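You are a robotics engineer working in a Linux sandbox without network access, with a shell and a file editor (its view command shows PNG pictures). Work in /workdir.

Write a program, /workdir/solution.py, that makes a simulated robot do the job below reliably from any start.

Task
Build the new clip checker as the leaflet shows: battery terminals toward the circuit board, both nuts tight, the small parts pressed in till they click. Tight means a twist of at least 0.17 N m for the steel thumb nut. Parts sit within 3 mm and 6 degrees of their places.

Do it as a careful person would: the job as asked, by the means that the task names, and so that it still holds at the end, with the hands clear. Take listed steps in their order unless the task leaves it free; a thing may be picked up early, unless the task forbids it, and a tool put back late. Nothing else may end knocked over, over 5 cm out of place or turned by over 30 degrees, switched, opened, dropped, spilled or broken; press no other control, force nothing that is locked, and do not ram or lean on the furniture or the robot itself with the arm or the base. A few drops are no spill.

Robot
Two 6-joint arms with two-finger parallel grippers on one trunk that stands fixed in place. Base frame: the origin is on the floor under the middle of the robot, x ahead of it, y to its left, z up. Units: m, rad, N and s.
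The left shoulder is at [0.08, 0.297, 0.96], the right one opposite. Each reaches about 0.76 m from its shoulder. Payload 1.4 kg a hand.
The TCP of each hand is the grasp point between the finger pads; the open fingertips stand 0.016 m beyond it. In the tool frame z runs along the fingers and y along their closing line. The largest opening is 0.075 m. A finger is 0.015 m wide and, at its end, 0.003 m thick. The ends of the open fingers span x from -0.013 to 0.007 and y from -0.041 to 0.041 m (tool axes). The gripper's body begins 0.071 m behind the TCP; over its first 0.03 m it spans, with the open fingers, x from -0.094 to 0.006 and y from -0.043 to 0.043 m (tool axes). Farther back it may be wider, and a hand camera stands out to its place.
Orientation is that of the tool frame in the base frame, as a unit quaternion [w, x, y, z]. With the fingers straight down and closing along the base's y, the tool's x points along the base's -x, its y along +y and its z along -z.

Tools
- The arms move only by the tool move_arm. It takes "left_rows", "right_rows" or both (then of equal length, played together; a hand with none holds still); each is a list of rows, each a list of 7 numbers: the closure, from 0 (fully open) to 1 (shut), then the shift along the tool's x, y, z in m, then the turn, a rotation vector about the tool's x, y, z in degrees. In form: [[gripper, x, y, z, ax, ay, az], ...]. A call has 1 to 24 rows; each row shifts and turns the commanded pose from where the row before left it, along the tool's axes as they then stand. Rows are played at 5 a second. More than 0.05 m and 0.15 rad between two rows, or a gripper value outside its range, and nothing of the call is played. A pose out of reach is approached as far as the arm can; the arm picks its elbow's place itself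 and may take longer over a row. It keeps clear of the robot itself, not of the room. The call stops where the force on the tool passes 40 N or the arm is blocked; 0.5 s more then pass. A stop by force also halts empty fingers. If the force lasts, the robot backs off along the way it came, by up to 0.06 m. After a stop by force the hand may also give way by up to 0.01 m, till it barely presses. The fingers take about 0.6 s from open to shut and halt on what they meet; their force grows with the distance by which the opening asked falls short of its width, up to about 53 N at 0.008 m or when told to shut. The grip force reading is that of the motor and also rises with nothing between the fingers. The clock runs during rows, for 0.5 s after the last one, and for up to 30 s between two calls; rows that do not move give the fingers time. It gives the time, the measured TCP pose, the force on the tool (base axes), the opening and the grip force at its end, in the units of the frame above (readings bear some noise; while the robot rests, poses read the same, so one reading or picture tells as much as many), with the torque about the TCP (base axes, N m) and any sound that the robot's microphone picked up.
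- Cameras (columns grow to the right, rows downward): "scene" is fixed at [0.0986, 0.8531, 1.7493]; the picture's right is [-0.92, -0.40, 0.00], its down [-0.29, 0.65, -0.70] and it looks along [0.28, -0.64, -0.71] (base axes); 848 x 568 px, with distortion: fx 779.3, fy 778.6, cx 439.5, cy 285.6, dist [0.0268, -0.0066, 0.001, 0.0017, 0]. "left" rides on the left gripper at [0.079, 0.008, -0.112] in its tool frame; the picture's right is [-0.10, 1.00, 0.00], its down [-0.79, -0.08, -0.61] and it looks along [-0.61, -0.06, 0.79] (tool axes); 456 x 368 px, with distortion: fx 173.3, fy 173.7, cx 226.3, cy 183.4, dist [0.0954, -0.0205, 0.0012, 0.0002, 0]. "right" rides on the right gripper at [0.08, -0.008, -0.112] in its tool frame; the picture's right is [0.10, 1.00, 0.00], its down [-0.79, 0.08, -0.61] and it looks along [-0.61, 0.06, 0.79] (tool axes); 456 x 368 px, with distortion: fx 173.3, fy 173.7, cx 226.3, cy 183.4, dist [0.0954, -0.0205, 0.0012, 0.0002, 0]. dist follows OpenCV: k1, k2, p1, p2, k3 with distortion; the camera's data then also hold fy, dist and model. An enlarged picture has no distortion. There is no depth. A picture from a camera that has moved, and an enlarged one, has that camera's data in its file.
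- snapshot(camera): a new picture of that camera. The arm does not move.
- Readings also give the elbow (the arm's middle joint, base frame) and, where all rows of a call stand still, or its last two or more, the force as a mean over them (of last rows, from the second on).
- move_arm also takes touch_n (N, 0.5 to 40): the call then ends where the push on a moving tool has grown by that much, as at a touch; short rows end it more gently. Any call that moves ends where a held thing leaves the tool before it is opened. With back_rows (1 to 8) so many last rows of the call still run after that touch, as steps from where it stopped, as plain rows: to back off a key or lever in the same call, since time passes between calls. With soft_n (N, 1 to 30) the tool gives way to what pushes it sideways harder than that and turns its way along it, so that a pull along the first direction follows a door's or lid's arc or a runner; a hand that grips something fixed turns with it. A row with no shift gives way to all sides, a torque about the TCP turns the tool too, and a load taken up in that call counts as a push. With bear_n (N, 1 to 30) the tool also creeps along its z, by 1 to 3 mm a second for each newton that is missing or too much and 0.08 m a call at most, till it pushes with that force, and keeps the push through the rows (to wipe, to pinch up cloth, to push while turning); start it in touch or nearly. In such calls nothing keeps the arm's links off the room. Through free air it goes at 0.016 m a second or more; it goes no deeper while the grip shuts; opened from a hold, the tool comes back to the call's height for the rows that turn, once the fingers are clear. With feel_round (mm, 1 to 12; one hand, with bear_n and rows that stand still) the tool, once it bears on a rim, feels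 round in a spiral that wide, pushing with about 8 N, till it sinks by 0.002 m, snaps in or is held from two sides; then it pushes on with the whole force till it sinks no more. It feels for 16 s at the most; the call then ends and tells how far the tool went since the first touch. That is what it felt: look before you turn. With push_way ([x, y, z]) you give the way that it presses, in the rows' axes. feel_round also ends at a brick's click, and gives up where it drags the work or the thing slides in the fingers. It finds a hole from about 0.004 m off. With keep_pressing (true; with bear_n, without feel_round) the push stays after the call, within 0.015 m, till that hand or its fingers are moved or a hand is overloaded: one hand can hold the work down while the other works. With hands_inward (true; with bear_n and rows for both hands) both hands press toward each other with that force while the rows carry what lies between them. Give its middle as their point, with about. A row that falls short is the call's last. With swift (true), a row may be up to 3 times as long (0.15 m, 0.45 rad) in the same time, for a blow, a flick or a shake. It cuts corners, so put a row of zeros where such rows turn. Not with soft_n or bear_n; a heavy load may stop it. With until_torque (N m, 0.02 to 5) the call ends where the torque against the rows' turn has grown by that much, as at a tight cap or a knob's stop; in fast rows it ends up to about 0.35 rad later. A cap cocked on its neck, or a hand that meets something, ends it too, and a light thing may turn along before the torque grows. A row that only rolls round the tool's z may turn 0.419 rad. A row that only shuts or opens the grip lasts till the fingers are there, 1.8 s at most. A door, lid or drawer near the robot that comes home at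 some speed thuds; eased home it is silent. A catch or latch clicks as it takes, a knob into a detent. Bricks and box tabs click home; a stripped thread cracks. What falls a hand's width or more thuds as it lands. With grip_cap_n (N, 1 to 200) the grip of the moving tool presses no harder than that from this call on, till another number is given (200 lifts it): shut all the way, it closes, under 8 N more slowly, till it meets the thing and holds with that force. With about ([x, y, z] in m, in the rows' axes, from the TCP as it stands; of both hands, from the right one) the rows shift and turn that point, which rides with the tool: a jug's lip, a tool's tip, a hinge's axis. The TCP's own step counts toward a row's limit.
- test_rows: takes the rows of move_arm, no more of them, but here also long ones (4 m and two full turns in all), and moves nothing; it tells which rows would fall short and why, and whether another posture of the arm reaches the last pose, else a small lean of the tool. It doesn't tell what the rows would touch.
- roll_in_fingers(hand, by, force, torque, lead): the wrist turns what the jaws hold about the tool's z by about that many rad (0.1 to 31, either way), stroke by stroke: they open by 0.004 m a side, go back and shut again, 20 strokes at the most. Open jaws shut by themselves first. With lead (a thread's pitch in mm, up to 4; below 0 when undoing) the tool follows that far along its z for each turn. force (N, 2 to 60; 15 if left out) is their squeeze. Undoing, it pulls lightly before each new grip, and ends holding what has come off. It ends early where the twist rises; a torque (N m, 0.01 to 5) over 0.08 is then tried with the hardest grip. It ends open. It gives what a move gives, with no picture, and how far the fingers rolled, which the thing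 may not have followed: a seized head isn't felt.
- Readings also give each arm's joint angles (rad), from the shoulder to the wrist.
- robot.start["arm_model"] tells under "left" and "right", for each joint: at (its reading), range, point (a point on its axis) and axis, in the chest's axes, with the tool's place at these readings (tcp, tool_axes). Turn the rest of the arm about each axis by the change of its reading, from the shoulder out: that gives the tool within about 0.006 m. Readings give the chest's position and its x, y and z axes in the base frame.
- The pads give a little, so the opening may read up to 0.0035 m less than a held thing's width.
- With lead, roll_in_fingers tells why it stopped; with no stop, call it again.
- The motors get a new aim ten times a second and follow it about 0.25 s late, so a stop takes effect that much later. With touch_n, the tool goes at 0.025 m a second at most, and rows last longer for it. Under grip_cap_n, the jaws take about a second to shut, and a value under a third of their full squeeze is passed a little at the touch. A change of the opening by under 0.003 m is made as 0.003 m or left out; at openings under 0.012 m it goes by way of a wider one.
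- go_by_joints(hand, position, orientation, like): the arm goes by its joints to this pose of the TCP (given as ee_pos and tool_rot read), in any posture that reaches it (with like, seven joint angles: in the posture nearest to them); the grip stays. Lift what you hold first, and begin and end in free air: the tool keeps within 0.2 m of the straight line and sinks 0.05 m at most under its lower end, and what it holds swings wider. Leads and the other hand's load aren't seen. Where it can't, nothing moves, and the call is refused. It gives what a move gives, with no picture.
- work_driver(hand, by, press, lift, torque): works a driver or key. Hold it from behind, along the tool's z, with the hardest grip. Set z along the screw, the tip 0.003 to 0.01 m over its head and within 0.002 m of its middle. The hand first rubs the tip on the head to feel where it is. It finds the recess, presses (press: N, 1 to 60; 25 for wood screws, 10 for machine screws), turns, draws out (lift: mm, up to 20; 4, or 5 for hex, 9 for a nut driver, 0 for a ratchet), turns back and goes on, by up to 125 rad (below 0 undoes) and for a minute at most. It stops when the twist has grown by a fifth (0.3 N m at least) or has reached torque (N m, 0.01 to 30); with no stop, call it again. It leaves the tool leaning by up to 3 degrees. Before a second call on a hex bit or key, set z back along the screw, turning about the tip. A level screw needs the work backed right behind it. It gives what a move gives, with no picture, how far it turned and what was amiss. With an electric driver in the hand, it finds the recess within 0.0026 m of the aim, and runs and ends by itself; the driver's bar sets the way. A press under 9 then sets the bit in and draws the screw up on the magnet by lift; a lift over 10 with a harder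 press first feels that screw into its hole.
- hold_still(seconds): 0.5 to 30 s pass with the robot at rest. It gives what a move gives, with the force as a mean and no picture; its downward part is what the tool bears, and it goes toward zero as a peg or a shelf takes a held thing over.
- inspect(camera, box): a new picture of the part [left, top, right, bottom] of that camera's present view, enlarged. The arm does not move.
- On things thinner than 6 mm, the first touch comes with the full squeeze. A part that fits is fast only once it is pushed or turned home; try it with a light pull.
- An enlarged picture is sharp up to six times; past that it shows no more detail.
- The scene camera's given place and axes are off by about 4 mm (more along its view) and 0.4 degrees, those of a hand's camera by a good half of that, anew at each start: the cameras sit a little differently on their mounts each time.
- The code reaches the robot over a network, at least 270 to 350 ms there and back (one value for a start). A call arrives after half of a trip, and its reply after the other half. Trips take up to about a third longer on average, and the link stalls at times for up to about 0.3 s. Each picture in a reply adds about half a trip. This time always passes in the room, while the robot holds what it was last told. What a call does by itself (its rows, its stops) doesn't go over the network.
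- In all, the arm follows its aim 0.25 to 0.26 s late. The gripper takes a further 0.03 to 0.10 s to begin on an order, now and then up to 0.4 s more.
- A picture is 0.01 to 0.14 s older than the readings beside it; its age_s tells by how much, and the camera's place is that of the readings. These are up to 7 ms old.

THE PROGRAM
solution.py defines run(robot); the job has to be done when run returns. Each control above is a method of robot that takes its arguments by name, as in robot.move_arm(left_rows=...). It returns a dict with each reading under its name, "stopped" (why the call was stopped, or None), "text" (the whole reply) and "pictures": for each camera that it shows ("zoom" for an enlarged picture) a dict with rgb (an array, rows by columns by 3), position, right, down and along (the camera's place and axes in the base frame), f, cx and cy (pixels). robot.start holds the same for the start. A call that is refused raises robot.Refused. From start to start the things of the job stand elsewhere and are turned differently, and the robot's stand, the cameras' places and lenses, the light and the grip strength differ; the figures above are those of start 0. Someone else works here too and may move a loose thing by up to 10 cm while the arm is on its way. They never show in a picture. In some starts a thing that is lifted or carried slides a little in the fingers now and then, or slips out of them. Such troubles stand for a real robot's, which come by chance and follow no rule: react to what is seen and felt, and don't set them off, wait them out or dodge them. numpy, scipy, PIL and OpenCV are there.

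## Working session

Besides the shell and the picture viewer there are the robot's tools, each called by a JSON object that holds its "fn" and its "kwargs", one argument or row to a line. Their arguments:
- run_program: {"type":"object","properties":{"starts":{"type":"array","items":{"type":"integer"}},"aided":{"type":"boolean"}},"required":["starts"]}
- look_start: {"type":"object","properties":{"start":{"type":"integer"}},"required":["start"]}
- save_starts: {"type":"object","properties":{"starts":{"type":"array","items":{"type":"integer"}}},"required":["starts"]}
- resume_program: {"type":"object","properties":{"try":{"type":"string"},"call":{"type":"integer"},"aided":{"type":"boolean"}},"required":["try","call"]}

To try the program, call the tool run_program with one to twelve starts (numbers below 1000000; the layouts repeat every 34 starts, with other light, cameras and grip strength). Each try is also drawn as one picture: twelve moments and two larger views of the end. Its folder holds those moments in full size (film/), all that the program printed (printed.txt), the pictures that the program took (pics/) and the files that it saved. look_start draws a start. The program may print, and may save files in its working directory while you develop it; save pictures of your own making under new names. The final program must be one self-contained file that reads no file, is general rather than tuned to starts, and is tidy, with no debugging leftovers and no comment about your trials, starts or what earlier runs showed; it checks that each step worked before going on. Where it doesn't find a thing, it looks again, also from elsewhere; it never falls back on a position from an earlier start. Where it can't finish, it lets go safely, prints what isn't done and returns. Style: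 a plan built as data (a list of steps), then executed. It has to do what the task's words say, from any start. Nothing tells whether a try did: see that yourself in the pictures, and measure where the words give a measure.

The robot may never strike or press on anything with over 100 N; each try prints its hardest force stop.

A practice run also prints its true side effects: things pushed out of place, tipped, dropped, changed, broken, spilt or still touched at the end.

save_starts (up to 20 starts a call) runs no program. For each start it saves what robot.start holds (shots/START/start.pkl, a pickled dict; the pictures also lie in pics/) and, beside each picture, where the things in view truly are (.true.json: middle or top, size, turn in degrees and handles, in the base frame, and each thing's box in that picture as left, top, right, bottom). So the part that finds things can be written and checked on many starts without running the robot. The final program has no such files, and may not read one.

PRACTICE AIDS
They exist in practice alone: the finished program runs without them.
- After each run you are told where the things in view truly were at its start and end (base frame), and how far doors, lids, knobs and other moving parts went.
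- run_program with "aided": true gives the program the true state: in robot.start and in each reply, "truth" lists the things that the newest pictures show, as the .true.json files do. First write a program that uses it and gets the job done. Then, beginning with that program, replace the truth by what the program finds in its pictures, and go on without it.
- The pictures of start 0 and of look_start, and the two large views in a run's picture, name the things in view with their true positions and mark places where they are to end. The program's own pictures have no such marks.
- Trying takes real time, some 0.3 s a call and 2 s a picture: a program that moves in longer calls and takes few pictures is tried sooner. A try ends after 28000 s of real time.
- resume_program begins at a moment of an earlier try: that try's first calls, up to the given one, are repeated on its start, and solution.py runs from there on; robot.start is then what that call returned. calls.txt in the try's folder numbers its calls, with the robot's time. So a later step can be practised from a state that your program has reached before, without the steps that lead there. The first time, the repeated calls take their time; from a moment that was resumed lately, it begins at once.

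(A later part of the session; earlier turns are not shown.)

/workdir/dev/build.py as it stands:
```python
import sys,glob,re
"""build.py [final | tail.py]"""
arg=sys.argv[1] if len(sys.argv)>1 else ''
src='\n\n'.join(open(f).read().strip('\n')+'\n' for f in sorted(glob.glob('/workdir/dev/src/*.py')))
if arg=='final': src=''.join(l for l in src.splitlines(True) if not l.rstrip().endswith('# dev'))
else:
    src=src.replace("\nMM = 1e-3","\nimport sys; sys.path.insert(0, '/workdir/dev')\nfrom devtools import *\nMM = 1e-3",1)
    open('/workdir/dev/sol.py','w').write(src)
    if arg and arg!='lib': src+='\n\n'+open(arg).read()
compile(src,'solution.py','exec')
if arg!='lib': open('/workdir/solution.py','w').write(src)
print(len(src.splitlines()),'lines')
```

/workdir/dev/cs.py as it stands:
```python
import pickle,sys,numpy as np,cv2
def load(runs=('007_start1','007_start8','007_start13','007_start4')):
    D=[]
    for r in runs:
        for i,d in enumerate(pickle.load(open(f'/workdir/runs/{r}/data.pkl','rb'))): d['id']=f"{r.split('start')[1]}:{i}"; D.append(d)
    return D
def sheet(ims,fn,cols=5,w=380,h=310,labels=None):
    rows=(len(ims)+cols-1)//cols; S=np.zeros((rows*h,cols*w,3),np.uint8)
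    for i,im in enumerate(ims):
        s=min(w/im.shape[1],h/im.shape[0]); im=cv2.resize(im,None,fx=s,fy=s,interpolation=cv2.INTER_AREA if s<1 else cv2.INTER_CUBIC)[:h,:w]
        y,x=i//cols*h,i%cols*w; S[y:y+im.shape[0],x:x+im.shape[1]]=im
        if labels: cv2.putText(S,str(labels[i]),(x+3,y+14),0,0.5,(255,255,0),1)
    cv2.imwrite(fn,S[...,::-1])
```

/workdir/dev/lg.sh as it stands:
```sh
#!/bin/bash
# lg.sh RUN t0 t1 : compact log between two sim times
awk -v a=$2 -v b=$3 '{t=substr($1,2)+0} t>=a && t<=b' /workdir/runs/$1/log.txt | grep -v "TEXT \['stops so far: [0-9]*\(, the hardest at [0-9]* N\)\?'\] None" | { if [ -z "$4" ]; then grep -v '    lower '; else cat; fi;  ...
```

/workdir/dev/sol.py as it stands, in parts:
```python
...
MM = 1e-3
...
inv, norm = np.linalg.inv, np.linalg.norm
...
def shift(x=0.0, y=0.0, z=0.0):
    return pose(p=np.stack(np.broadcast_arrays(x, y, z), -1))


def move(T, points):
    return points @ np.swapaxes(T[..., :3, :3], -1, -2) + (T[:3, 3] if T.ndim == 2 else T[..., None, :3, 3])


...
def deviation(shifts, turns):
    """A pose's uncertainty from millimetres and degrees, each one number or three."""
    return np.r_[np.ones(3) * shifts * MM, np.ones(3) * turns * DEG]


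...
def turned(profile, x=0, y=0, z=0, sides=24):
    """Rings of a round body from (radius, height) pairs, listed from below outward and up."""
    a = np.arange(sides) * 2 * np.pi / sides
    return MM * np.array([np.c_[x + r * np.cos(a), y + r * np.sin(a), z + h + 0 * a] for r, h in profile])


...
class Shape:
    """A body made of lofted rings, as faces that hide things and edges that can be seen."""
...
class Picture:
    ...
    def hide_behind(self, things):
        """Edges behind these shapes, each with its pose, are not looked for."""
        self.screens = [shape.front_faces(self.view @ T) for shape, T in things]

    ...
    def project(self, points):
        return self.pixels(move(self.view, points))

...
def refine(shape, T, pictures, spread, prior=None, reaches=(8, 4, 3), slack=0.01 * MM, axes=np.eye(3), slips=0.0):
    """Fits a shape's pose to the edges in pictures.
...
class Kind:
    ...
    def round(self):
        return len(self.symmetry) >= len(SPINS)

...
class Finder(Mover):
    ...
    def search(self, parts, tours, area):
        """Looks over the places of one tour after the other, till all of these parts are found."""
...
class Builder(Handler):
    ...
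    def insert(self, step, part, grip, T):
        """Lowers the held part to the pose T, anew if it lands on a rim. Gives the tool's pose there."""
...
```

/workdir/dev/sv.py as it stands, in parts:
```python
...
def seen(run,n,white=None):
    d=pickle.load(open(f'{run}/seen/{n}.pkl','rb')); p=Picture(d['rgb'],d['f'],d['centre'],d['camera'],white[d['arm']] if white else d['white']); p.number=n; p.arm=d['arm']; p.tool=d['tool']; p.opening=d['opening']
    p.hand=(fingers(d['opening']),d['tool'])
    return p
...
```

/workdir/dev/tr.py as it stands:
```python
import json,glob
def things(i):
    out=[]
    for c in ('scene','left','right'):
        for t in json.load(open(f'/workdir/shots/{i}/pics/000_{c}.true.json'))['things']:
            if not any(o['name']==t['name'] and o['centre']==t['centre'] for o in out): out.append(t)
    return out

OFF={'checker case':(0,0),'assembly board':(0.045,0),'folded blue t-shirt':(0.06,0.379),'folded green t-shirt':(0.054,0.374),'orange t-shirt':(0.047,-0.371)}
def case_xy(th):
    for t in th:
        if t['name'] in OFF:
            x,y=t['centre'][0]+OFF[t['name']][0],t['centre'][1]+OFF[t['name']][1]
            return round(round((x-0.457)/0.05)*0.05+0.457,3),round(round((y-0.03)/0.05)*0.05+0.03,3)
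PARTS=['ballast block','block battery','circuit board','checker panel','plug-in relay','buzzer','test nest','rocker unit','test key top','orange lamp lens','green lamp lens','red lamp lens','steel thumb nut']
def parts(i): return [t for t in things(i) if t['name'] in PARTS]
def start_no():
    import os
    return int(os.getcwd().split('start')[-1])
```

View /workdir/dev/v.png

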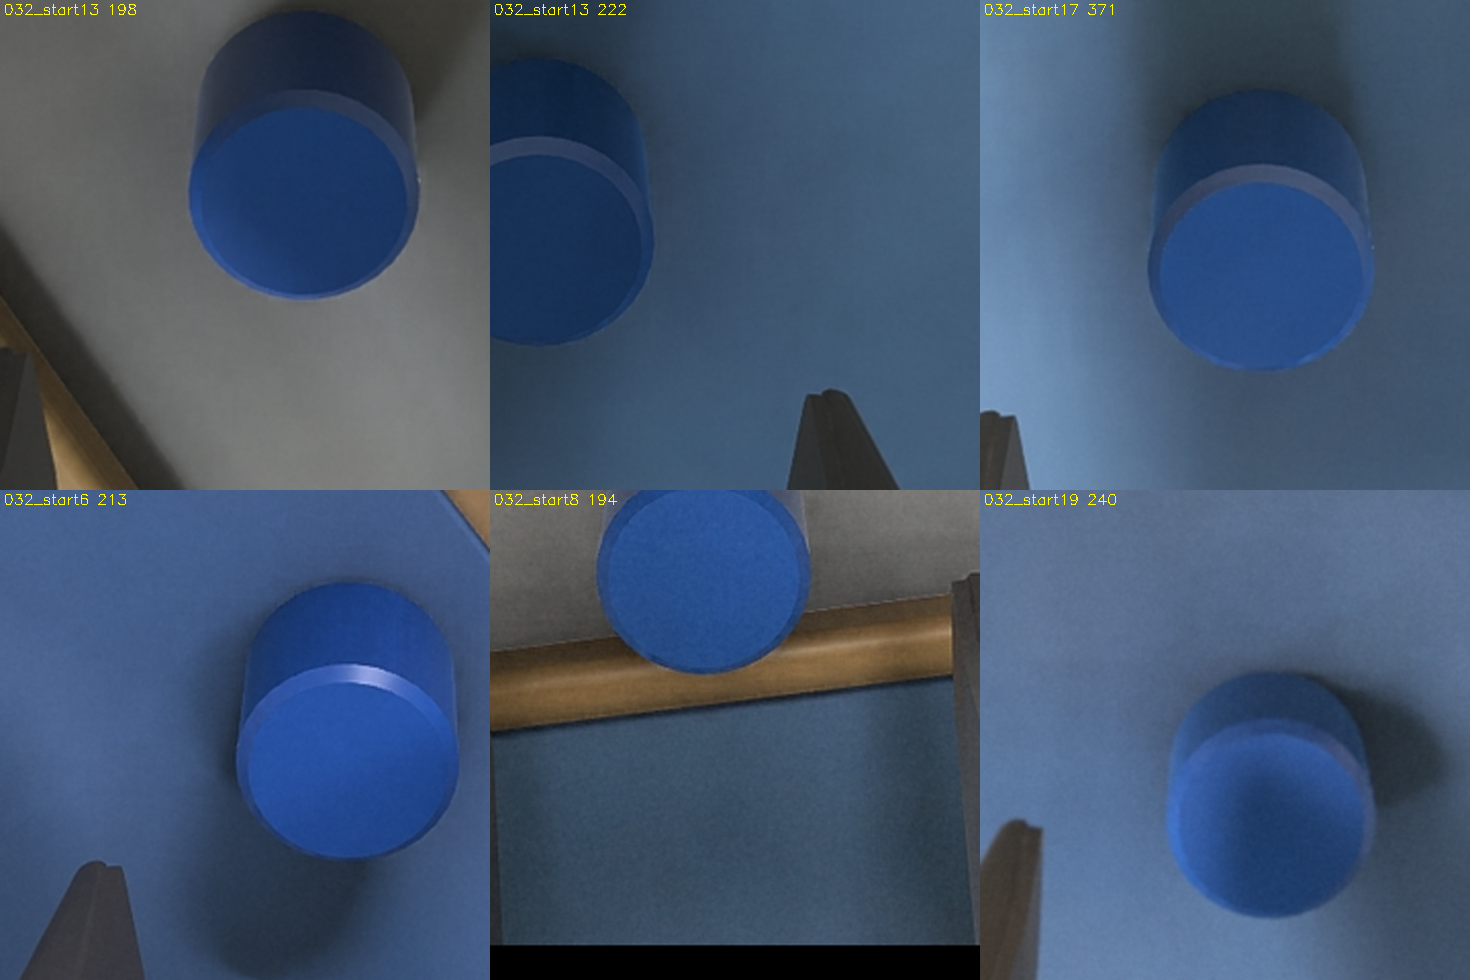

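```bash
cd /workdir/dev; cat src/b_shapes.py | sed -n 1,129p; cat src/c_pictures.py
```

```text
# ---------------------------------------------------------------- Shapes (all sizes in mm)

def turned(profile, x=0, y=0, z=0, sides=24):
    """Rings of a round body from (radius, height) pairs, listed from below outward and up."""
    a = np.arange(sides) * 2 * np.pi / sides
    return MM * np.array([np.c_[x + r * np.cos(a), y + r * np.sin(a), z + h + 0 * a] for r, h in profile])


def boxed(length, width, profile, x=0, y=0, z=0):
    """Rings of a box from (inset, height) pairs; an inset of None closes the face."""
    corners = np.array([[1, 1], [-1, 1], [-1, -1], [1, -1]])
    halves = [(0, 0) if inset is None else (length / 2 - inset, width / 2 - inset) for inset, _ in profile]
    return MM * np.array([np.c_[corners * half + (x, y), [z + h] * 4] for half, (_, h) in zip(halves, profile)])


def round_socket(outer, inner, floor, top, x, y):
    return turned([(outer, floor), (outer, top), (inner + 0.9, top), (inner, top - 1), (inner, floor)], x, y)


def box_socket(length, width, wall, floor, top, x, y, chamfer=0.9):
    profile = [(0, floor), (0, top), (wall - chamfer, top), (wall, top - 1.1 * chamfer), (wall, floor)]
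    return boxed(length, width, profile, x, y)


def block(length, width, height, foot, top=0.0, x=0):
    """A box about its middle, with chamfers at its foot and its top."""
    profile = [(None, 0), (foot, 0), (0, foot), (0, height - top)] + [(top, height)] * (top > 0) + [(None, height)]
    return boxed(length, width, profile, x, z=-height / 2)


class Shape:
    """A body made of lofted rings, as faces that hide things and edges that can be seen."""

    def __init__(self, *lofts):
        self.lofts, quads, normals, edges = lofts, [], [], []
        for rings in lofts:
            after = np.roll(rings, -1, 1)
            quad = np.stack([rings[:-1], after[:-1], after[1:], rings[1:]], 2)
            n = unit(np.cross(quad[:, :, 2] - quad[:, :, 0], quad[:, :, 3] - quad[:, :, 1]))
            border = np.zeros(rings.shape[:2] + (1,))
            border[[0, -1]] = 1
            edges.append(np.concatenate([rings, after, np.r_[n[:1], n], np.r_[n, n[-1:]], border], 2))
            edges.append(np.concatenate([rings[:-1], rings[1:], n, np.roll(n, 1, 1), 0 * border[1:]], 2))
            quads.append(quad.reshape(-1, 4, 3))
            normals.append(n.reshape(-1, 3))
        self.quads, self.normals = np.concatenate(quads), np.concatenate(normals)
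        e = np.concatenate([edge.reshape(-1, 13) for edge in edges])
        bend = np.where(e[:, 12] > 0, 0, np.sum(e[:, 6:9] * e[:, 9:12], 1))
        keep = (norm(e[:, 3:6] - e[:, :3], axis=1) > 1e-5) & (bend < 0.9999)
        self.ends, self.sides = e[keep, :6].reshape(-1, 2, 3), e[keep, 6:12].reshape(-1, 2, 3)
        self.sharp = bend[keep] < 0.8
        self.points = np.unique(self.quads.reshape(-1, 3).round(6), axis=0)
        self.low, self.high = self.points.min(0), self.points.max(0)
        self.radius = float(norm(self.points, axis=1).max())

    @cached_property
    def bulk(self):
        """Points that stand for the whole body in tests for room."""
        x, y = (np.linspace(a, b, int((b - a) / (9 * MM)) + 2) for a, b in zip(self.low[:2], self.high[:2]))
        return grid(x, y, [self.low[2], self.high[2]])

    def front_faces(self, T):
        """The faces that look toward a camera at the origin, in its axes."""
        quads, normals = move(T, self.quads), self.normals @ T[:3, :3].T
        keep = (np.sum(normals * quads[:, 0], 1) < 0) & (quads[:, :, 2].min(1) > 4 * MM)
        return quads[keep], normals[keep]


STUD = [(6, 4), (6, 38), (3, 38), (3, 53), (2, 54), (0, 54)]
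PEG = [(5.5, 4), (5.5, 10), (3, 10), (3, 16), (1.6, 19), (0, 19)]
STANDOFF = [(5.5, 4), (5.5, 10), (0, 10)]
CASE = Shape(boxed(160, 120, [(0, 0), (0, 38), (3, 38), (3, 4), (None, 4)]),
             box_socket(55.5, 35.8, 2.05, 4, 7, -35, 26, 1.35), box_socket(54, 31.7, 2.05, 4, 7, -35, -26, 1.35),
             turned(PEG, 15, 36), turned(PEG, 43, -36), turned(STANDOFF, 51, 36), turned(STANDOFF, 11, -36),
             turned(STUD, -70, 12), turned(STUD, 70, 12))
BOARD = Shape(boxed(56, 88, [(None, 0), (0, 0), (0, 2), (None, 2)]),
              turned([(3.4, 2), (3.4, 0)], -16, 36), turned([(3.4, 2), (3.4, 0)], 12, -36),
              boxed(14.8, 21.8, [(0, 2), (0, 18.6), (None, 18.6)], -13.6, 0),
              box_socket(19.8, 23.8, 1.95, 2, 7, 14, 21), round_socket(11.5, 8.45, 2, 7, 14, -14.1))
PANEL = Shape(boxed(160, 120, [(None, 0), (0, 0), (0, 3.5), (None, 3.5)]),
              *[turned([(3.55, 3.5), (3.55, 0)], x, 12) for x in (-70, 70)],
              box_socket(37.8, 35.7, 3.45, 3.5, 14.6, -25, 18), box_socket(28.75, 21.65, 2.9, 3.5, 8.6, -35, -37),
              *[round_socket(10.4, 7.45, 3.5, 8.6, 22, y) for y in (40, 12, -16)],
              round_socket(12.45, 9.45, 3.5, 8.6, 19, -43))
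BATTERY = Shape(block(46, 26, 17, 0.85, 0.85, x=-1.5),
                *[turned([(3.1, 21.5), (3.1, 24.5), (0, 24.5)], y, sides=16)[..., [2, 0, 1]] for y in (-6.3, 6.3)])
GOLD_BAND = grid([10, 21.5], [-13, 13], [-7.5, 7.5]) * MM
BALLAST = Shape(block(50, 30, 16, 0.8, 0.8))
RELAY = Shape(block(15, 19, 18, 1))
NEST = Shape(np.r_[block(30, 28, 22.6, 0.8)[:-1], boxed(11.7, 9, [(0, 11.3), (0, -1.2), (None, -1.2)])])
ROCKER_TOP = [boxed(9, 10.8, [(0, 6), (0, 6.9), (None, 6.9)], x) for x in (-4.5, 4.5)]
for half in ROCKER_TOP:
    half[1:, :, 2] += abs(half[1:, :, 0]) * 0.21
ROCKER = Shape(block(22, 15, 15, 1) - 1.5 * MM * UP, *ROCKER_TOP)
BUZZER = Shape(turned([(0, 0), (7.1, 0), (8, 1), (8, 16), (1.6, 16), (1.6, 16.2), (0, 16.2)], z=-8))
KEY = Shape(turned([(0, 0), (8, 0), (9, 1), (9, 16), (8, 17), (0, 17)], z=-8.5))
LENS = Shape(turned([(0, 0), (6.1, 0), (7, 0.9), (7, 13.8), (5.8, 16.3), (3.6, 17.4), (0, 18)], z=-9))
NUT = Shape(turned([(3.25, 0.8), (4.1, 0), (7, 0), (7, 4), (11.4, 4), (12.2, 5), (12.2, 13), (11.4, 14), (3.25, 14),
                    (3.25, 0.8)], z=-7))

# A finger's cross-sections in the tool frame: z, back x, front x, inner y and outer y from the pad.
FINGER = np.array([[-62, -94, 8, 3.3, 27.5], [-48, -64, 7.7, 2.6, 21.8], [-33, -46.5, 7.4, 1.9, 15.7],
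                   [-11, -28.2, 7, 0.75, 7.4], [16, -5.5, 6.5, 0.15, 3]])
FINGERTIP, WIDEST = 16 * MM, 75 * MM


def fingers(opening):
    lofts = []
    for side in (-1, 1):
        rings = [boxed(front - back, outer - inner, [(0, z)], (front + back) / 2,
                       side * (opening / MM + inner + outer) / 2)[0] for z, back, front, inner, outer in FINGER]
        lofts.append(np.array(rings + [np.tile(rings[-1].mean(0), (4, 1))]))
    return Shape(*lofts)


@lru_cache(None)
def hand_points(opening):
    """Points on the fingers' ends, and on the rest of the hand with its camera, for an opening in whole mm."""
    def section(z, count):
        back, front, inner, outer = (np.interp(z, FINGER[:, 0], column) for column in FINGER.T[1:])
        y = opening / 2 + np.array([inner, outer])
        return grid(np.linspace(back, front, count), np.r_[y, -y], [z])

    ends = [section(z, 5 + (16 - z) // 4) for z in (16, 13, 10, 6, 2, -3, -8, -14)]
    rest = [section(z, 9) for z in (-22, -30, -38, -46, -54, -62)]
    rest.append(grid(np.linspace(-94, 6, 10), np.linspace(-1, 1, 9) * max(43, opening / 2 + 28), [-66, -90]))
    rest.append(grid([68, 84, 100], [-22, -8, 8, 22], [-98, -130]))
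    rest.append(grid([-90, -74, -44, -14, 14, 40], [-28, 0, 28], [-112]))
    return np.concatenate(ends) * MM, np.concatenate(rest) * MM
# ---------------------------------------------------------------- Fitting shapes to pictures

def covered(points, faces):
    """Which points (camera axes) lie behind one of the faces."""
    quads, normals = (np.concatenate(part) for part in zip(*faces))
    ray, flat = points[:, :2] / points[:, 2:], quads[..., :2] / quads[..., 2:]
    low, high = flat.min(1), flat.max(1)
    i, j = np.nonzero((ray[:, :1] > low[:, 0]) & (ray[:, :1] < high[:, 0])
                      & (ray[:, 1:] > low[:, 1]) & (ray[:, 1:] < high[:, 1]))
    side, rel = np.roll(flat, -1, 1)[j] - flat[j], ray[i, None] - flat[j]
    inside = (side[..., 0] * rel[..., 1] - side[..., 1] * rel[..., 0] <= 1e-14).all(1)
    behind = np.sum(normals[j] * (points[i] - quads[j, 0]), 1) < -0.1 * MM
    return np.bincount(i[inside & behind], minlength=len(points)) > 0


class Picture:
    """An undistorted picture with its camera's pose and its colour gradients."""

    def __init__(self, rgb, f, centre, camera, white):
        self.rgb, self.f, self.centre, self.white = rgb, f, np.array(centre, float), white
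        self.size = np.array(rgb.shape[1::-1])
        tone = cv2.GaussianBlur(np.log(rgb.astype(np.float32) + 25), (0, 0), 0.9)
        self.gx, self.gy = (cv2.Sobel(tone, cv2.CV_32F, d, 1 - d, scale=1 / 8) for d in (1, 0))
        self.noise = max(float(np.median(np.sqrt(sum(self.products()[:2]))[::4, ::4])), 0.003)
        self.maps = {}
        self.stand(camera)

    def products(self):
        return [(a * b).sum(2) for a, b in ((self.gx, self.gx), (self.gy, self.gy), (self.gx, self.gy))]

    def stand(self, camera):
        self.camera, self.view, self.screens = camera, inv(camera), []

    def hide_behind(self, things):
        """Edges behind these shapes, each with its pose, are not looked for."""
        self.screens = [shape.front_faces(self.view @ T) for shape, T in things]

    def without(self, shape, T):
        """This picture with the edges of a known shape wiped out."""
        other, keep = copy.copy(self), np.ones(self.rgb.shape, np.float32)
        col, row = self.outline(shape, T, 1)[1].round().astype(int).T
        keep[row, col] = 0
        keep = cv2.blur(cv2.erode(keep, np.ones((5, 5))), (3, 3))
        other.gx, other.gy, other.maps = self.gx * keep, self.gy * keep, {}
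        return other

    def pixels(self, local):
        return local[..., :2] / local[..., 2:] * self.f + self.centre

    def project(self, points):
        return self.pixels(move(self.view, points))

    def scale(self, point):
        """Pixels per metre at a point."""
        return self.f / max(move(self.view, point)[2], 0.05)

    def on_level(self, pixel, z):
        ray = self.camera[:3, :3] @ np.r_[(pixel - self.centre) / self.f, 1]
        return self.camera[:3, 3] + ray * (z - self.camera[2, 3]) / ray[2]

    def shows(self, point, border):
        """Whether a point is in plain view, with a border (m) round it."""
        local, rim = move(self.view, point), border * self.scale(point)
        px = self.pixels(local)
        return (local[2] > 0 and (px > rim).all() and (px < self.size - rim).all()
                and not (self.screens and covered(local[None], self.screens)[0]))

    def colour(self, points, percentile=50):
        """The colour within the outline of these points."""
        mask = np.zeros(self.rgb.shape[:2], np.uint8)
        cv2.fillConvexPoly(mask, cv2.convexHull(self.project(points).astype(np.int32)), 1)
        return np.percentile(self.rgb[mask > 0], percentile, axis=0) if mask.any() else self.white

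    @cached_property
    def spots(self):
        """Points over the bench where edges of several directions come together: things may lie there."""
        scale = self.scale(self.on_level(self.size / 2, MAT))
        xx, yy, xy = self.products()
        weight = (xx + yy) / (xx + yy + (3 * self.noise) ** 2) ** 2
        xx, yy, xy = (cv2.GaussianBlur(layer * weight, (0, 0), 5.5 * MM * scale) for layer in (xx, yy, xy))
        corner = ((xx + yy) / 2 - np.hypot((xx - yy) / 2, xy)) * scale
        rows, cols = np.nonzero((corner == cv2.dilate(corner, np.ones((13, 13)))) & (corner > 120))
        return [self.on_level(np.array(px), MAT + 5 * MM) for px in zip(cols, rows)]

    def outline(self, shape, T, spacing):
        """Points along the visible edges of a shape: in its own frame, as pixels, and their normals."""
        M = self.view @ T
        ends = move(M, shape.ends)
        front = np.einsum('eki,ei->ek', shape.sides @ M[:3, :3].T, ends[:, 0] + ends[:, 1]) < 0
        use = np.nonzero(np.where(shape.sharp, front[:, 0] | front[:, 1], front[:, 0] != front[:, 1])
                         & (ends[:, :, 2].min(1) > 0.01))[0]
        flat = self.pixels(ends[use])
        along = flat[:, 1] - flat[:, 0]
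        stops = np.r_[0, np.cumsum(np.minimum(norm(along, axis=1), 2000))]
        at = np.arange(spacing / 2, stops[-1], spacing)
        k = np.searchsorted(stops, at) - 1
        t = ((at - stops[k]) / (stops[k + 1] - stops[k]))[:, None]
        own = shape.ends[use[k], 0] * (1 - t) + shape.ends[use[k], 1] * t
        local = move(M, own)
        px = self.pixels(local)
        keep = np.nonzero(((px > 3) & (px < self.size - 4)).all(1))[0]
        keep = keep[~covered(local[keep], [shape.front_faces(M)] + self.screens)]
        return own[keep], px[keep], unit(along[k[keep]])[:, ::-1] * (1, -1)

    def strength(self, across, lengthwise):
        g = np.maximum(across - 0.7 * lengthwise, 0) ** 2
        return g / (g + (2.5 * self.noise) ** 2)

    def edges_near(self, px, normal, reach):
        """Offsets and strengths of the picture's edges along each normal."""
        steps = np.arange(-reach - 1, reach + 2)
        tangent = normal[:, ::-1] * (1, -1)
        gx = gy = 0
        for aside in (-1.5, 0, 1.5):
            at = (px[:, None] + steps[:, None] * normal[:, None] + aside * tangent[:, None]).astype(np.float32)
            gx, gy = (g + cv2.remap(src, at, None, cv2.INTER_LINEAR) / 3 for g, src in ((gx, self.gx), (gy, self.gy)))
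        nx, ny = normal.T[:, :, None, None].astype(np.float32)
        across, lengthwise = norm(gx * nx + gy * ny, axis=2), norm(gx * ny - gy * nx, axis=2)
        a, b, c = across[:, :-2], across[:, 1:-1], across[:, 2:]
        value = self.strength(b, lengthwise[:, 1:-1]) * ((b >= a) & (b > c)) * (0.6 + 0.4 * b / (b + 15 * self.noise))
        place = steps[1:-1] + np.clip((c - a) / np.maximum(4 * b - 2 * a - 2 * c, 1e-9), -0.5, 0.5)
        best = np.argsort(-value, 1)[:, :min(5, reach + 1)]
        return np.take_along_axis(place, best, 1), np.take_along_axis(value, best, 1)

    @cached_property
    def directed_edges(self):
        """Edge strength in each of eight directions, from 0 to 255."""
        xx, yy, xy = self.products()
        angle = np.arange(8, dtype=np.float32)[:, None, None] * np.pi / 8
        c, s = np.cos(angle), np.sin(angle)
        across = np.maximum(xx * c * c + 2 * xy * c * s + yy * s * s, 0)
        value = self.strength(np.sqrt(across), 2.2 * np.sqrt(np.maximum(xx + yy - across, 0)))
        return [(255 * cv2.blur(layer, (3, 3))).astype(np.uint8) for layer in value]

    def slide(self, shape, T, reach, cell):
        """Slides a shape's outline by up to reach (m), in cells of so many pixels: the best worth and pose."""
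        scale = self.scale(T[:3, 3])
        n = int(reach * scale / cell / 2) * 2 + 2
        if (cell, n) not in self.maps:
            maps = [cv2.blur(cv2.dilate(layer, np.ones((cell + 1 | 1,) * 2)), (cell | 1,) * 2)[::cell, ::cell]
                    for layer in self.directed_edges]
            maps = [m - 0.5 * cv2.blur(m, (15, 15)) - 0.15 for m in np.float32(maps) / 255]
            maps = np.pad(maps, ((0, 0), (n, n + 1), (n, n + 1)))
            self.maps = {(cell, n): np.lib.stride_tricks.sliding_window_view(maps, (2 * n + 1,) * 2, (1, 2))}
        spacing = max(cell * 1.5, shape.radius * scale / 16)
        _, px, normal = self.outline(shape, T, spacing)
        way = np.round(np.arctan2(normal[:, 1], normal[:, 0]) / np.pi * 8).astype(int) % 8
        col, row = np.round(px / cell).astype(int).T
        total = self.maps[cell, n][way, row, col].sum(0) * spacing / scale / MM
        row, col = np.unravel_index(np.argmax(total), total.shape)
        return total[row, col], pose(T[:3, :3], self.on_level(
            self.project(T[:3, 3]) + (np.array([col, row]) - n) * cell, T[2, 3]))


@dataclass
class Fit:
    """A pose, the share of its visible edges that the pictures show, and the length of those edges in mm.

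    slips tells by how many pixels each picture lies off, and strain how far the pose is from the expected one.
    """
    pose: np.ndarray
    share: float
    length: float
    slips: np.ndarray
    strain: float

    @property
    def worth(self):
        return (self.share - 0.2 - 0.006 * min(self.strain, 10)) * self.length


def refine(shape, T, pictures, spread, prior=None, reaches=(8, 4, 3), slack=0.01 * MM, axes=np.eye(3), slips=0.0):
    """Fits a shape's pose to the edges in pictures.

    spread is the prior's deviation along the given axes; slack is how far each camera's aim may be off.
    """
    prior = T if prior is None else prior
    scales = np.array([picture.scale(T[:3, 3]) for picture in pictures])
    both = np.kron(np.eye(2), axes)
    stiff = np.diag(np.r_[np.zeros(6), np.repeat((slack * scales) ** -2.0, 2)])
    stiff[:6, :6] = both @ np.diag(spread ** -2.0) @ both.T
    slips = slips + np.zeros((len(pictures), 2))

    def matches(reach):
        for k, picture in enumerate(pictures):
            spacing = max(2.5, min(shape.radius * scales[k], 300) / 36)
            own, px, normal = picture.outline(shape, T, spacing)
            if len(own) > 5:
                yield k, spacing, own, px + slips[k], normal, *picture.edges_near(px + slips[k], normal, reach)

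    for reach in reaches:
        found = list(matches(reach))
        for sigma, haste in zip(reach * np.array([0.5, 0.38, 0.29, 0.22]), (1.3, 1.3, 1.3, 1)):
            H, b = stiff.copy(), stiff @ np.r_[offset(T, prior), -slips.ravel()]
            for k, _, own, px, normal, places, values in found:
                lever = own @ T[:3, :3].T
                local = move(pictures[k].view, lever + T[:3, 3])
                g = np.c_[normal, -np.sum(normal * local[:, :2] / local[:, 2:], 1)] * pictures[k].f / local[:, 2:]
                g = g @ pictures[k].view[:3, :3]
                J = np.c_[g, np.cross(lever, g), np.zeros((len(g), slips.size))]
                J[:, 6 + 2 * k:8 + 2 * k] = normal
                miss = places - np.sum((pictures[k].pixels(local) + slips[k] - px) * normal, 1)[:, None]
                like = values * np.exp(-0.5 * (miss / sigma) ** 2)
                weight = like / (like.sum(1, keepdims=True) + 0.12) / (4 * sigma ** 2)
                H += J.T @ (J * weight.sum(1)[:, None])
                b += J.T @ np.sum(weight * miss, 1)
            step = haste * np.linalg.solve(H, b)
            T, slips = nudge(T, step[:6]), slips + step[6:].reshape(-1, 2)
    seen = length = 0.0
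    for k, spacing, own, _, _, places, values in matches(3):
        piece = spacing / scales[k] / MM / len(pictures)
        seen += (values * np.exp(-0.5 * (places / 1.1) ** 2)).max(1).sum() * piece
        length += len(own) * piece
    return Fit(T, seen / max(length, 1e-9), length, slips, offset(T, prior) @ stiff[:6, :6] @ offset(T, prior))


def best_of(fits):
    return max(fits, key=lambda fit: fit.worth)


def polish(shape, fit, pictures, spread, jolt, tries, prior=None, **options):
    """Fits again from jolted poses, to get out of a match with the wrong one of two near edges."""
    prior = fit.pose if prior is None else prior
    axes = np.kron(np.eye(2), options.get('axes', np.eye(3)))
    for x in np.random.default_rng(0).normal(size=(tries, 6)) * jolt:
        start = nudge(fit.pose, axes @ x)
        fit = best_of([fit, refine(shape, start, pictures, spread, prior, slips=fit.slips, **options)])
    return fit


def locate(shape, guesses, pictures, reach, spread, keep, **options):
    """Slides each guessed pose over the pictures and refines the most promising ones. Gives the best fit."""
    first = pictures[0]
    cell = int(np.clip(round(first.scale(guesses[0][:3, 3]) * (0.7 * MM + shape.radius * 0.025)), 2, 5))
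    leaders = sorted((first.slide(shape, T, reach, cell) for T in guesses), key=lambda slid: -slid[0])
    starts = []
    for worth, T in leaders[:keep * len(pictures)]:
        slips = [(0, 0)]
        for picture in pictures[1:]:
            more, there = picture.slide(shape, T, 6 * MM, cell)
            worth += more
            slips.append(picture.project(there[:3, 3]) - picture.project(T[:3, 3]))
        starts.append((worth, T, np.array(slips)))
    return best_of(refine(shape, T, pictures, spread, reaches=(2 * cell + 3, cell + 2, 3), slips=slips, **options)
                   for _, T, slips in sorted(starts, key=lambda start: -start[0])[:keep])
```

```bash
cd /workdir/dev; python3 build.py lib >/dev/null; cat > t51.py <<'EOF'
from sv import *
import re
def key(c,b=1): return Shape(turned([(0, 0), (9-b, 0), (9, b), (9, 17-c), (9-c, 17), (0, 17)], z=-8.5,sides=72))
def radial(p,T,ang):
    # colour profile across the chamfer: parameter s from face (-) to side (+), in model coordinates of a c=1 chamfer
    s=np.linspace(-0.8,1.8,105)
    out=[]
    for a in ang:
        r=(8+s)*MM; z=(8.5-s)*MM
        P=move(T,np.c_[r*np.cos(a),r*np.sin(a),z]); px=p.project(P).astype(np.float32)
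        out.append(cv2.remap(p.rgb.astype(np.float32),px[None],None,cv2.INTER_CUBIC)[0])
    return s,np.array(out)
for run in sorted(glob.glob('/workdir/runs/028_*')+glob.glob('/workdir/runs/032_*')):
    if not os.path.exists(run+'/log.txt'): continue
    res=[]
    for l in open(run+'/log.txt'):
        m=re.search(r'(sight|held) key top pics \[(\d+)\] share (\S+) len \d+ at \[([^\]]*)\] tilt (\S+)',l)
        if not m or 8<float(m[5])<172: continue
        n=int(m[2])
        if not os.path.exists(f'{run}/seen/{n}.pkl'): continue
        p=seen(run,n); T=shift(*np.array(m[4].split(),float)*MM)
        if m[1]=='held': p.hide_behind([p.hand])
        f=refine(key(1),T,[p],deviation(3,3),reaches=(6,3,3))
        T=f.pose; cam=move(inv(T),p.camera[:3,3]); a0=np.arctan2(cam[1],cam[0])
        s,prof=radial(p,T,a0+np.linspace(-.7,.7,41))
        g=norm(np.gradient(prof,axis=1),axis=2).mean(0)
        def peak(lo,hi):
            k=np.nonzero((s>lo)&(s<hi))[0]; k=k[np.argmax(g[k])]; w=np.maximum(g[k-8:k+9]-0.6*g[k],0); return (w*s[k-8:k+9]).sum()/w.sum()
        res.append((m[1][0],round(peak(0.55,1.5)-peak(-0.5,0.45),2)))
    print(run[-12:],' '.join(f'{a}{b:.2f}' for a,b in res[:16]))
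EOF
python3 t51.py
```

```text
s/028_start0 
s/028_start1 s1.04 h1.03 h1.03 h1.03
/028_start10 s1.06 h1.04 h1.06 h1.05
/028_start11 
/028_start13 
/028_start16 
/028_start17 
s/028_start4 s1.02 h1.03 h1.03 s1.02 s1.02 h1.03 h1.01 h1.02
s/028_start8 
/032_start12 
/032_start13 s1.02 h1.03 h1.02 h1.02 h1.02 h1.03 s1.02 s1.03 h1.03 h1.02 h1.03 h1.02 h1.03 s1.03 s1.02 h1.03
/032_start17 s1.00 s1.02 h1.03 h1.02 h1.03 h1.05 h1.06 s1.04 s1.03 h1.04 h1.01 h1.02 h1.06 h1.05 s1.06 s1.04
/032_start19 s1.03 h1.05 h1.07 s1.05 s1.03 h1.05 h1.02 h1.02
s/032_start6 s1.02 h1.03 h1.02 s1.02 s1.03 h1.03 h1.03 h1.03 h1.03 h1.03 h1.03 h1.03
s/032_start8 s1.02 h1.01 h1.02 h1.02
```

```bash
cd /workdir/runs/032_start17; ls | head -30; ls film | head; tail -5 printed.txt; tail -3 calls.txt | cut -c1-200; python3 - <<'EOF'
import sys; sys.path.insert(0,'/workdir/dev')
import tr
for s in range(20):
    for t in tr.parts(s):
        if 'key' in t['name']: print(s,{k:v for k,v in t.items() if k not in('name','box')})
EOF
```

```text
calls.txt
film
film.png
fits
log.txt
pics
printed.txt
seen
solution.py
state
00_0s.png
01_84s.png
02_274s.png
03_549s.png
04_931s.png
05_1436s.png
06_1967s.png
07_2979s.png
08_3479s.png
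09_4060s.png
buzzer: the fingers do not get round the buzzer
relay: the relay has moved
panel: the panel does not go into its place
panel: the case does not show where it was
failed
2805 5541.3 s inspect
2806 5545.2 s move_arm
2807 5550.1 s move_arm
0 {'centre': [0.595, 0.023, 0.758], 'size': [0.018, 0.018, 0.017], 'yaw': -43.0, 'tilt': 0, 'foot_top_z': [0.75, 0.767]}
1 {'centre': [0.268, 0.107, 0.758], 'size': [0.018, 0.018, 0.017], 'yaw': -20.0, 'tilt': 0, 'foot_top_z': [0.75, 0.767]}
2 {'centre': [0.369, 0.147, 0.758], 'size': [0.018, 0.018, 0.017], 'yaw': -138.0, 'tilt': 0, 'foot_top_z': [0.75, 0.767]}
3 {'centre': [0.425, -0.068, 0.758], 'size': [0.018, 0.018, 0.017], 'yaw': 110.0, 'tilt': 0, 'foot_top_z': [0.75, 0.767]}
4 {'centre': [0.301, -0.136, 0.758], 'size': [0.018, 0.018, 0.017], 'yaw': -93.0, 'tilt': 0, 'foot_top_z': [0.75, 0.767]}
5 {'centre': [0.427, 0.179, 0.758], 'size': [0.018, 0.018, 0.017], 'yaw': -40.0, 'tilt': 0, 'foot_top_z': [0.75, 0.767]}
6 {'centre': [0.378, 0.06, 0.758], 'size': [0.018, 0.018, 0.017], 'yaw': -18.0, 'tilt': 0, 'foot_top_z': [0.75, 0.767]}
7 {'centre': [0.474, 0.145, 0.758], 'size': [0.018, 0.018, 0.017], 'yaw': 22.0, 'tilt': 0, 'foot_top_z': [0.75, 0.767]}
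8 {'centre': [0.247, 0.027, 0.748], 'size': [0.018, 0.018, 0.017], 'yaw': -76.0, 'tilt': 0, 'foot_top_z': [0.74, 0.757]}
9 {'centre': [0.421, 0.376, 0.758], 'size': [0.018, 0.018, 0.017], 'yaw': -31.0, 'tilt': 0, 'foot_top_z': [0.75, 0.767]}
10 {'centre': [0.251, -0.187, 0.758], 'size': [0.018, 0.018, 0.017], 'yaw': 138.0, 'tilt': 0, 'foot_top_z': [0.75, 0.767]}
11 {'centre': [0.332, 0.115, 0.758], 'size': [0.018, 0.018, 0.017], 'yaw': 30.0, 'tilt': 0, 'foot_top_z': [0.75, 0.767]}
12 {'centre': [0.366, -0.152, 0.758], 'size': [0.018, 0.018, 0.017], 'yaw': -139.0, 'tilt': 0, 'foot_top_z': [0.75, 0.767]}
13 {'centre': [0.549, 0.148, 0.748], 'size': [0.018, 0.018, 0.017], 'yaw': -169.0, 'tilt': 180, 'foot_top_z': [0.74, 0.757]}
14 {'centre': [0.397, -0.146, 0.758], 'size': [0.018, 0.018, 0.017], 'yaw': 172.0, 'tilt': 0, 'foot_top_z': [0.75, 0.767]}
15 {'centre': [0.45, -0.166, 0.758], 'size': [0.018, 0.018, 0.017], 'yaw': 139.0, 'tilt': 0, 'foot_top_z': [0.75, 0.767]}
16 {'centre': [0.373, 0.251, 0.748], 'size': [0.018, 0.018, 0.017], 'yaw': 14.0, 'tilt': 0, 'foot_top_z': [0.74, 0.757]}
17 {'centre': [0.364, 0.309, 0.749], 'size': [0.018, 0.018, 0.017], 'yaw': -170.0, 'tilt': 90, 'foot_top_z': [0.737, 0.761]}
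18 {'centre': [0.38, 0.022, 0.758], 'size': [0.018, 0.018, 0.017], 'yaw': -77.0, 'tilt': 0, 'foot_top_z': [0.75, 0.767]}
19 {'centre': [0.541, -0.091, 0.758], 'size': [0.018, 0.018, 0.017], 'yaw': 9.0, 'tilt': 0, 'foot_top_z': [0.75, 0.767]}
```

```bash
cd /workdir; W=170 dev/lg.sh 032_start17 4297 4520 | head -70; grep "measure key" runs/0{28,32}_*/log.txt | cut -c1-200 | awk '{print $1,$(NF-13),$(NF-12),$(NF-11),$(NF-10),$(NF-9),$(NF-8),$(NF-7),$(NF-6),$(NF-5),$(NF-4),$(NF-3)}' | head -40
```

```text
[4297s] fit311 sight key top [370] share 0.67 len 126 at [377.8 151.3 757.4] tilt 0.4 moved [-1.97 0.02 -0.82 0.36 0.26 2.65]
[4297s] ROUTE key top left cost 1.0088 [-0. 1.01 0. 0. ] direct True lean 0.0 o34 tip [-2.5 0. 3. ]
[4312s] fit312 sight key top [371] share 0.66 len 146 at [379.2 150.7 758.9] tilt 179.6 moved [ 1.45 -0.59 0.7 -0.34 -0.23 -4.2 ]
[4328s] at grip: miss [-0.5 0.63 -0.92 0.11 0.16 0.65] F [-1.1 0.4 0. ]
[4330s] shut: opening 16.4 of 18.0 moved [-0.5 0.28 -0.86 0.1 0.13 0.65] grip force 50.0
[4334s] fit313 held key top [372] share 0.72 len 119 at [377.1 148.8 787.9] tilt 179.9 moved [-0.71 0.05 1. 0.03 0.11 0.03] o164
[4334s] give True [460.03 8.95 801.2 ] tilt 0.0 lean 0.12 o34 q [ 0.73 0.89 1.19 0.99 1.55 -1.88]
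[4342s] fit314 held key top [373] share 0.70 len 119 at [463.3 9.1 834. ] tilt 179.8 moved [-0.01 -0. -0. 0.02 0.07 -0.13] o164
[4342s] fit315 case [374] share 0.61 len 1020 at [502.9 25.9 749.8] tilt 0.3 moved [-0.22 -1.76 0.08 -0.27 -0.11 0.12]
[4347s] fit316 held key top [375] share 0.67 len 119 at [460. 5.3 808. ] tilt 179.8 moved [ 0.07 -0. -0.1 0.06 0.02 -0.12] o164
[4347s] fit317 case [376] share 0.62 len 978 at [502.5 24.9 749.7] tilt 0.4 moved [-0.64 -2.79 -0.01 -0.4 -0.07 0.09]
[4373s] lowered -1.4148 miss [ 0.5 -0.18 -1.41]
[4376s] press 8 [-0.37 0.11 -2.95] [0.22 0.73 1.11] F [ 2. -2.3 6.6] lag [ 0. 0.03 0.05 0.01 -0.03 -0.01]
[4378s] press 12 [-1.66 0.33 -5.04] [0.14 0.77 1.06] F [-6.2 3.6 12.7] lag [ 0. 0.06 0.06 0.02 -0.04 -0.01]
[4379s] press 16 [-2.9 -1.08 -6.08] [0.21 1.02 1. ] F [-3.2 2.6 15.9] lag [-0. 0.08 0.08 0.02 -0.05 -0.01]
[4381s] press 20 [-3.24 -0.99 -7.6 ] [0.16 1.12 1.01] F [-3.5 1.8 20.9] lag [-0. 0.11 0.09 0.04 -0.06 -0.01]
[4387s] fit318 case [377] share 0.63 len 824 at [503. 25.6 750.3] tilt 0.4 moved [-0.18 -2.04 0.64 -0.35 -0.15 0.12]
[4398s] fit319 case [378] share 0.67 len 2144 at [502.3 23.7 752.5] tilt 0.4 moved [-0.9 -3.97 2.82 -0.4 -0.2 0.13]
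[4398s] fit320 measure key top [377, 378] share 0.65 len 128 at [460.6 8.7 800.1] tilt 0.2 off [ 0.21 0.53 -1.14 -0.19 -0.12 -0. ]
[4407s] fit321 case [379] share 0.66 len 912 at [503.1 25.9 749.5] tilt 0.6 moved [-0.08 -1.77 -0.19 -0.56 0.02 0.29]
[4432s] press 8 [-0.71 -0.94 -1.77] [0.18 0.37 0.71] F [ 0.4 -0.6 9.4] lag [-0. 0.04 0.04 0.01 -0.01 -0.01]
[4433s] press 12 [-1.5 -0.91 -2.97] [0.4 0.65 0.66] F [ 0.9 -1.4 12.7] lag [-0. 0.06 0.07 0.01 -0.01 -0.01]
[4434s] press 16 [-0.79 -0.69 -3.92] [0.08 0.23 0.84] F [ 3.8 -6. 15.9] lag [-0. 0.09 0.06 0.03 -0.02 -0.01]
[4436s] press 20 [-2.28 -0.51 -5.84] [0.37 0.77 0.8 ] F [-1.3 0.9 19.5] lag [-0. 0.11 0.09 0.03 -0.02 -0.01]
[4437s] press 24 [-4.3 0.13 -8.14] [0.63 1.07 0.75] F [-1.5 0.9 23.9] lag [-0. 0.13 0.1 0.02 -0.02 -0.01]
[4440s] press 28 [-4.48 -0.08 -9.13] [0.58 1.03 0.73] F [-2.4 1.5 26.7] lag [-0. 0.14 0.1 0.02 -0.03 -0.01]
[4442s] TEXT ['stops so far: 4, the hardest at 40 N', 'stopped in row 7 (left hand): the arm was blocked (hand on something outside); the commanded pose is now the measur
[4442s] press 32 [ 0.79 -1.15 -0.08] [ 0.26 -0.59 0.67] F [0.1 0.7 1.5] lag [0. 0. 0. 0. 0. 0.]
[4444s] TEXT ['stops so far: 5, the hardest at 40 N', 'stopped in row 6 (left hand): the arm was blocked (hand on something outside); the commanded pose is now the measur
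[4444s] press 36 [-0.37 -1.6 -0.6 ] [ 0.63 -0.76 0.31] F [-6. 5. 2.] lag [0. 0. 0. 0. 0. 0.]
[4450s] fit322 case [380] share 0.65 len 778 at [501.9 25.5 749.4] tilt 0.4 moved [-1.26 -2.2 -0.3 -0.4 -0.03 -0.01]
[4462s] fit323 case [381] share 0.69 len 2021 at [501.8 25.7 752.5] tilt 0.3 moved [-1.33 -2. 2.85 -0.22 -0.15 0.05]
[4462s] fit324 measure key top [380, 381] share 0.65 len 127 at [460.5 8.7 800.1] tilt 0.5 off [ 0.04 -0.05 0.09 -0.25 -0.04 -0. ]
[4477s] fit325 case [382] share 0.61 len 2388 at [503. 26.6 749.3] tilt 0.3 moved [-0.11 -1.09 -0.39 -0.32 -0.15 0.02]
[4493s] press 8 [-2.07 -1.53 -1.04] [ 0.24 0.37 -0.48] F [-6.1 5.9 7.3] lag [-0. 0.04 0.03 0.01 0.01 0. ]
[4495s] press 12 [-1.27 0.31 -2.44] [ 0.28 0.44 -0.25] F [-3.5 3.4 10. ] lag [-0. 0.07 0.05 0.02 0.01 -0. ]
[4496s] press 16 [-1.64 -1.21 -3.34] [ 0.17 0.31 -0.42] F [ 3. -2.9 14.9] lag [-0. 0.09 0.06 0.02 0.01 -0. ]
[4498s] press 20 [-1.84 0.43 -4.59] [ 0.23 0.56 -0.34] F [ 1.9 -1.8 19. ] lag [-0. 0.12 0.07 0.03 0.01 -0. ]
[4499s] press 24 [-3.68 0.75 -7.32] [ 0.56 0.98 -0.33] F [ 3.5 -2.2 22.9] lag [-0. 0.13 0.09 0.03 0.02 -0.01]
[4502s] press 28 [-3.8 0.93 -8.27] [ 0.55 0.97 -0.33] F [-1.3 0.6 25.1] lag [-0. 0.15 0.1 0.02 0.02 -0. ]
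[4504s] press 32 [-4.26 1.23 -8.2 ] [ 0.37 0.55 -0.37] F [-1.9 0.8 25.2] lag [-0. 0.16 0.07 0.04 0.02 -0. ]
[4506s] TEXT ['stops so far: 6, the hardest at 40 N', 'stopped in row 7 (left hand): the arm was blocked (hand on something outside); the commanded pose is now the measur
[4506s] press 36 [-0.32 -0.53 -0.45] [-0.3 -0.5 -0.19] F [-2.2 2.4 3.8] lag [0. 0. 0. 0. 0. 0.]
[4512s] fit326 case [383] share 0.62 len 1933 at [502.3 26.4 749.5] tilt 0.3 moved [-0.89 -1.31 -0.23 -0.24 -0.18 -0.21]
runs/032_start13/log.txt:[2246s 69.1 800. ] tilt 0.1 off [ 0.38 -0.13 -1.15 -0.1
runs/032_start13/log.txt:[2296s at [363.9 69.2 799.8] tilt 0.2 off [-0.05 0.04 -0.27 -0.
runs/032_start13/log.txt:[2356s [363.9 69.1 799.8] tilt 0.1 off [ 0.09 -0.06 0.03 0.15
runs/032_start13/log.txt:[2415s [364.3 69.7 800. ] tilt 0.5 off [-0.64 0.4 0.17 -0.53
runs/032_start13/log.txt:[2572s 69.2 800. ] tilt 0.4 off [ 0.32 -0.06 -1.16 0.39
runs/032_start13/log.txt:[2636s [363.8 69.2 800.1] tilt 0.5 off [ 0.02 -0.15 0.05 -0.83
runs/032_start13/log.txt:[2685s [364.2 69.1 799.8] tilt 0.1 off [ 0.05 0.38 -0.34 0.51
runs/032_start13/log.txt:[2738s [364.2 69.1 800.1] tilt 0.6 off [ 0.04 0.01 0.37 -0.66
runs/032_start13/log.txt:[3055s 69. 800. ] tilt 0.3 off [ 0.48 0.08 -1.24 -0.24
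runs/032_start13/log.txt:[3117s at [364.1 69. 799.9] tilt 0.3 off [-0.02 0.03 -0.06 -0.04
runs/032_start13/log.txt:[3170s [364.2 69.1 800. ] tilt 0.1 off [-0.07 0.06 0.14 0.2
runs/032_start13/log.txt:[3226s [364.2 69.1 799.8] tilt 0.1 off [ 0.01 0.05 -0.24 -0.06
runs/032_start17/log.txt:[4398s [460.6 8.7 800.1] tilt 0.2 off [ 0.21 0.53 -1.14 -0.19
runs/032_start17/log.txt:[4462s [460.5 8.7 800.1] tilt 0.5 off [ 0.04 -0.05 0.09 -0.25
runs/032_start17/log.txt:[4528s [460.1 8.9 800. ] tilt 0.4 off [-0.16 -0.41 -0.16 0.03
runs/032_start17/log.txt:[4583s at [460.3 9. 799.9] tilt 0.2 off [-0.13 0.18 -0.05 0.54
runs/032_start17/log.txt:[4759s [460. 8.6 800.1] tilt 0.2 off [ 0.37 -0.07 -1.12 -0.14
runs/032_start17/log.txt:[4826s 8.5 800. ] tilt 0.2 off [ 0.06 0.26 -0.08 -0.09
runs/032_start17/log.txt:[4894s at [460.5 8.9 799.6] tilt 0.9 off [-0.36 0.26 -0.4 0.22
runs/032_start17/log.txt:[4972s [460.2 8.6 800.1] tilt 0.3 off [ 0.24 -0.23 0.48 -0.26
runs/032_start17/log.txt:[5145s at [459.9 9.3 799.7] tilt 0.2 off [-0.37 -0.09 -1.54 0.05
runs/032_start17/log.txt:[5214s [460. 9.2 799.9] tilt 0.4 off [ 0.12 0.01 0.27 -0.4
runs/032_start17/log.txt:[5274s [460.1 9. 800. ] tilt 0.1 off [0.19 0.11 0.07 0.45
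runs/032_start17/log.txt:[5335s [460.3 8.9 799.7] tilt 0.6 off [ 0.09 0.26 -0.31 -0.64
runs/032_start17/log.txt:[5479s [460.4 8.7 799.6] tilt 0.2 off [ 0.23 0.36 -1.63 -0.04
runs/032_start17/log.txt:[5541s at [459.9 9.3 799.7] tilt 0.9 off [-0.6 -0.54 0.09 -0.14
runs/032_start8/log.txt:[2241s [422. 105.5 801.4] tilt 0.5 off [ 0.09 0.28 0.21 -0.11
```

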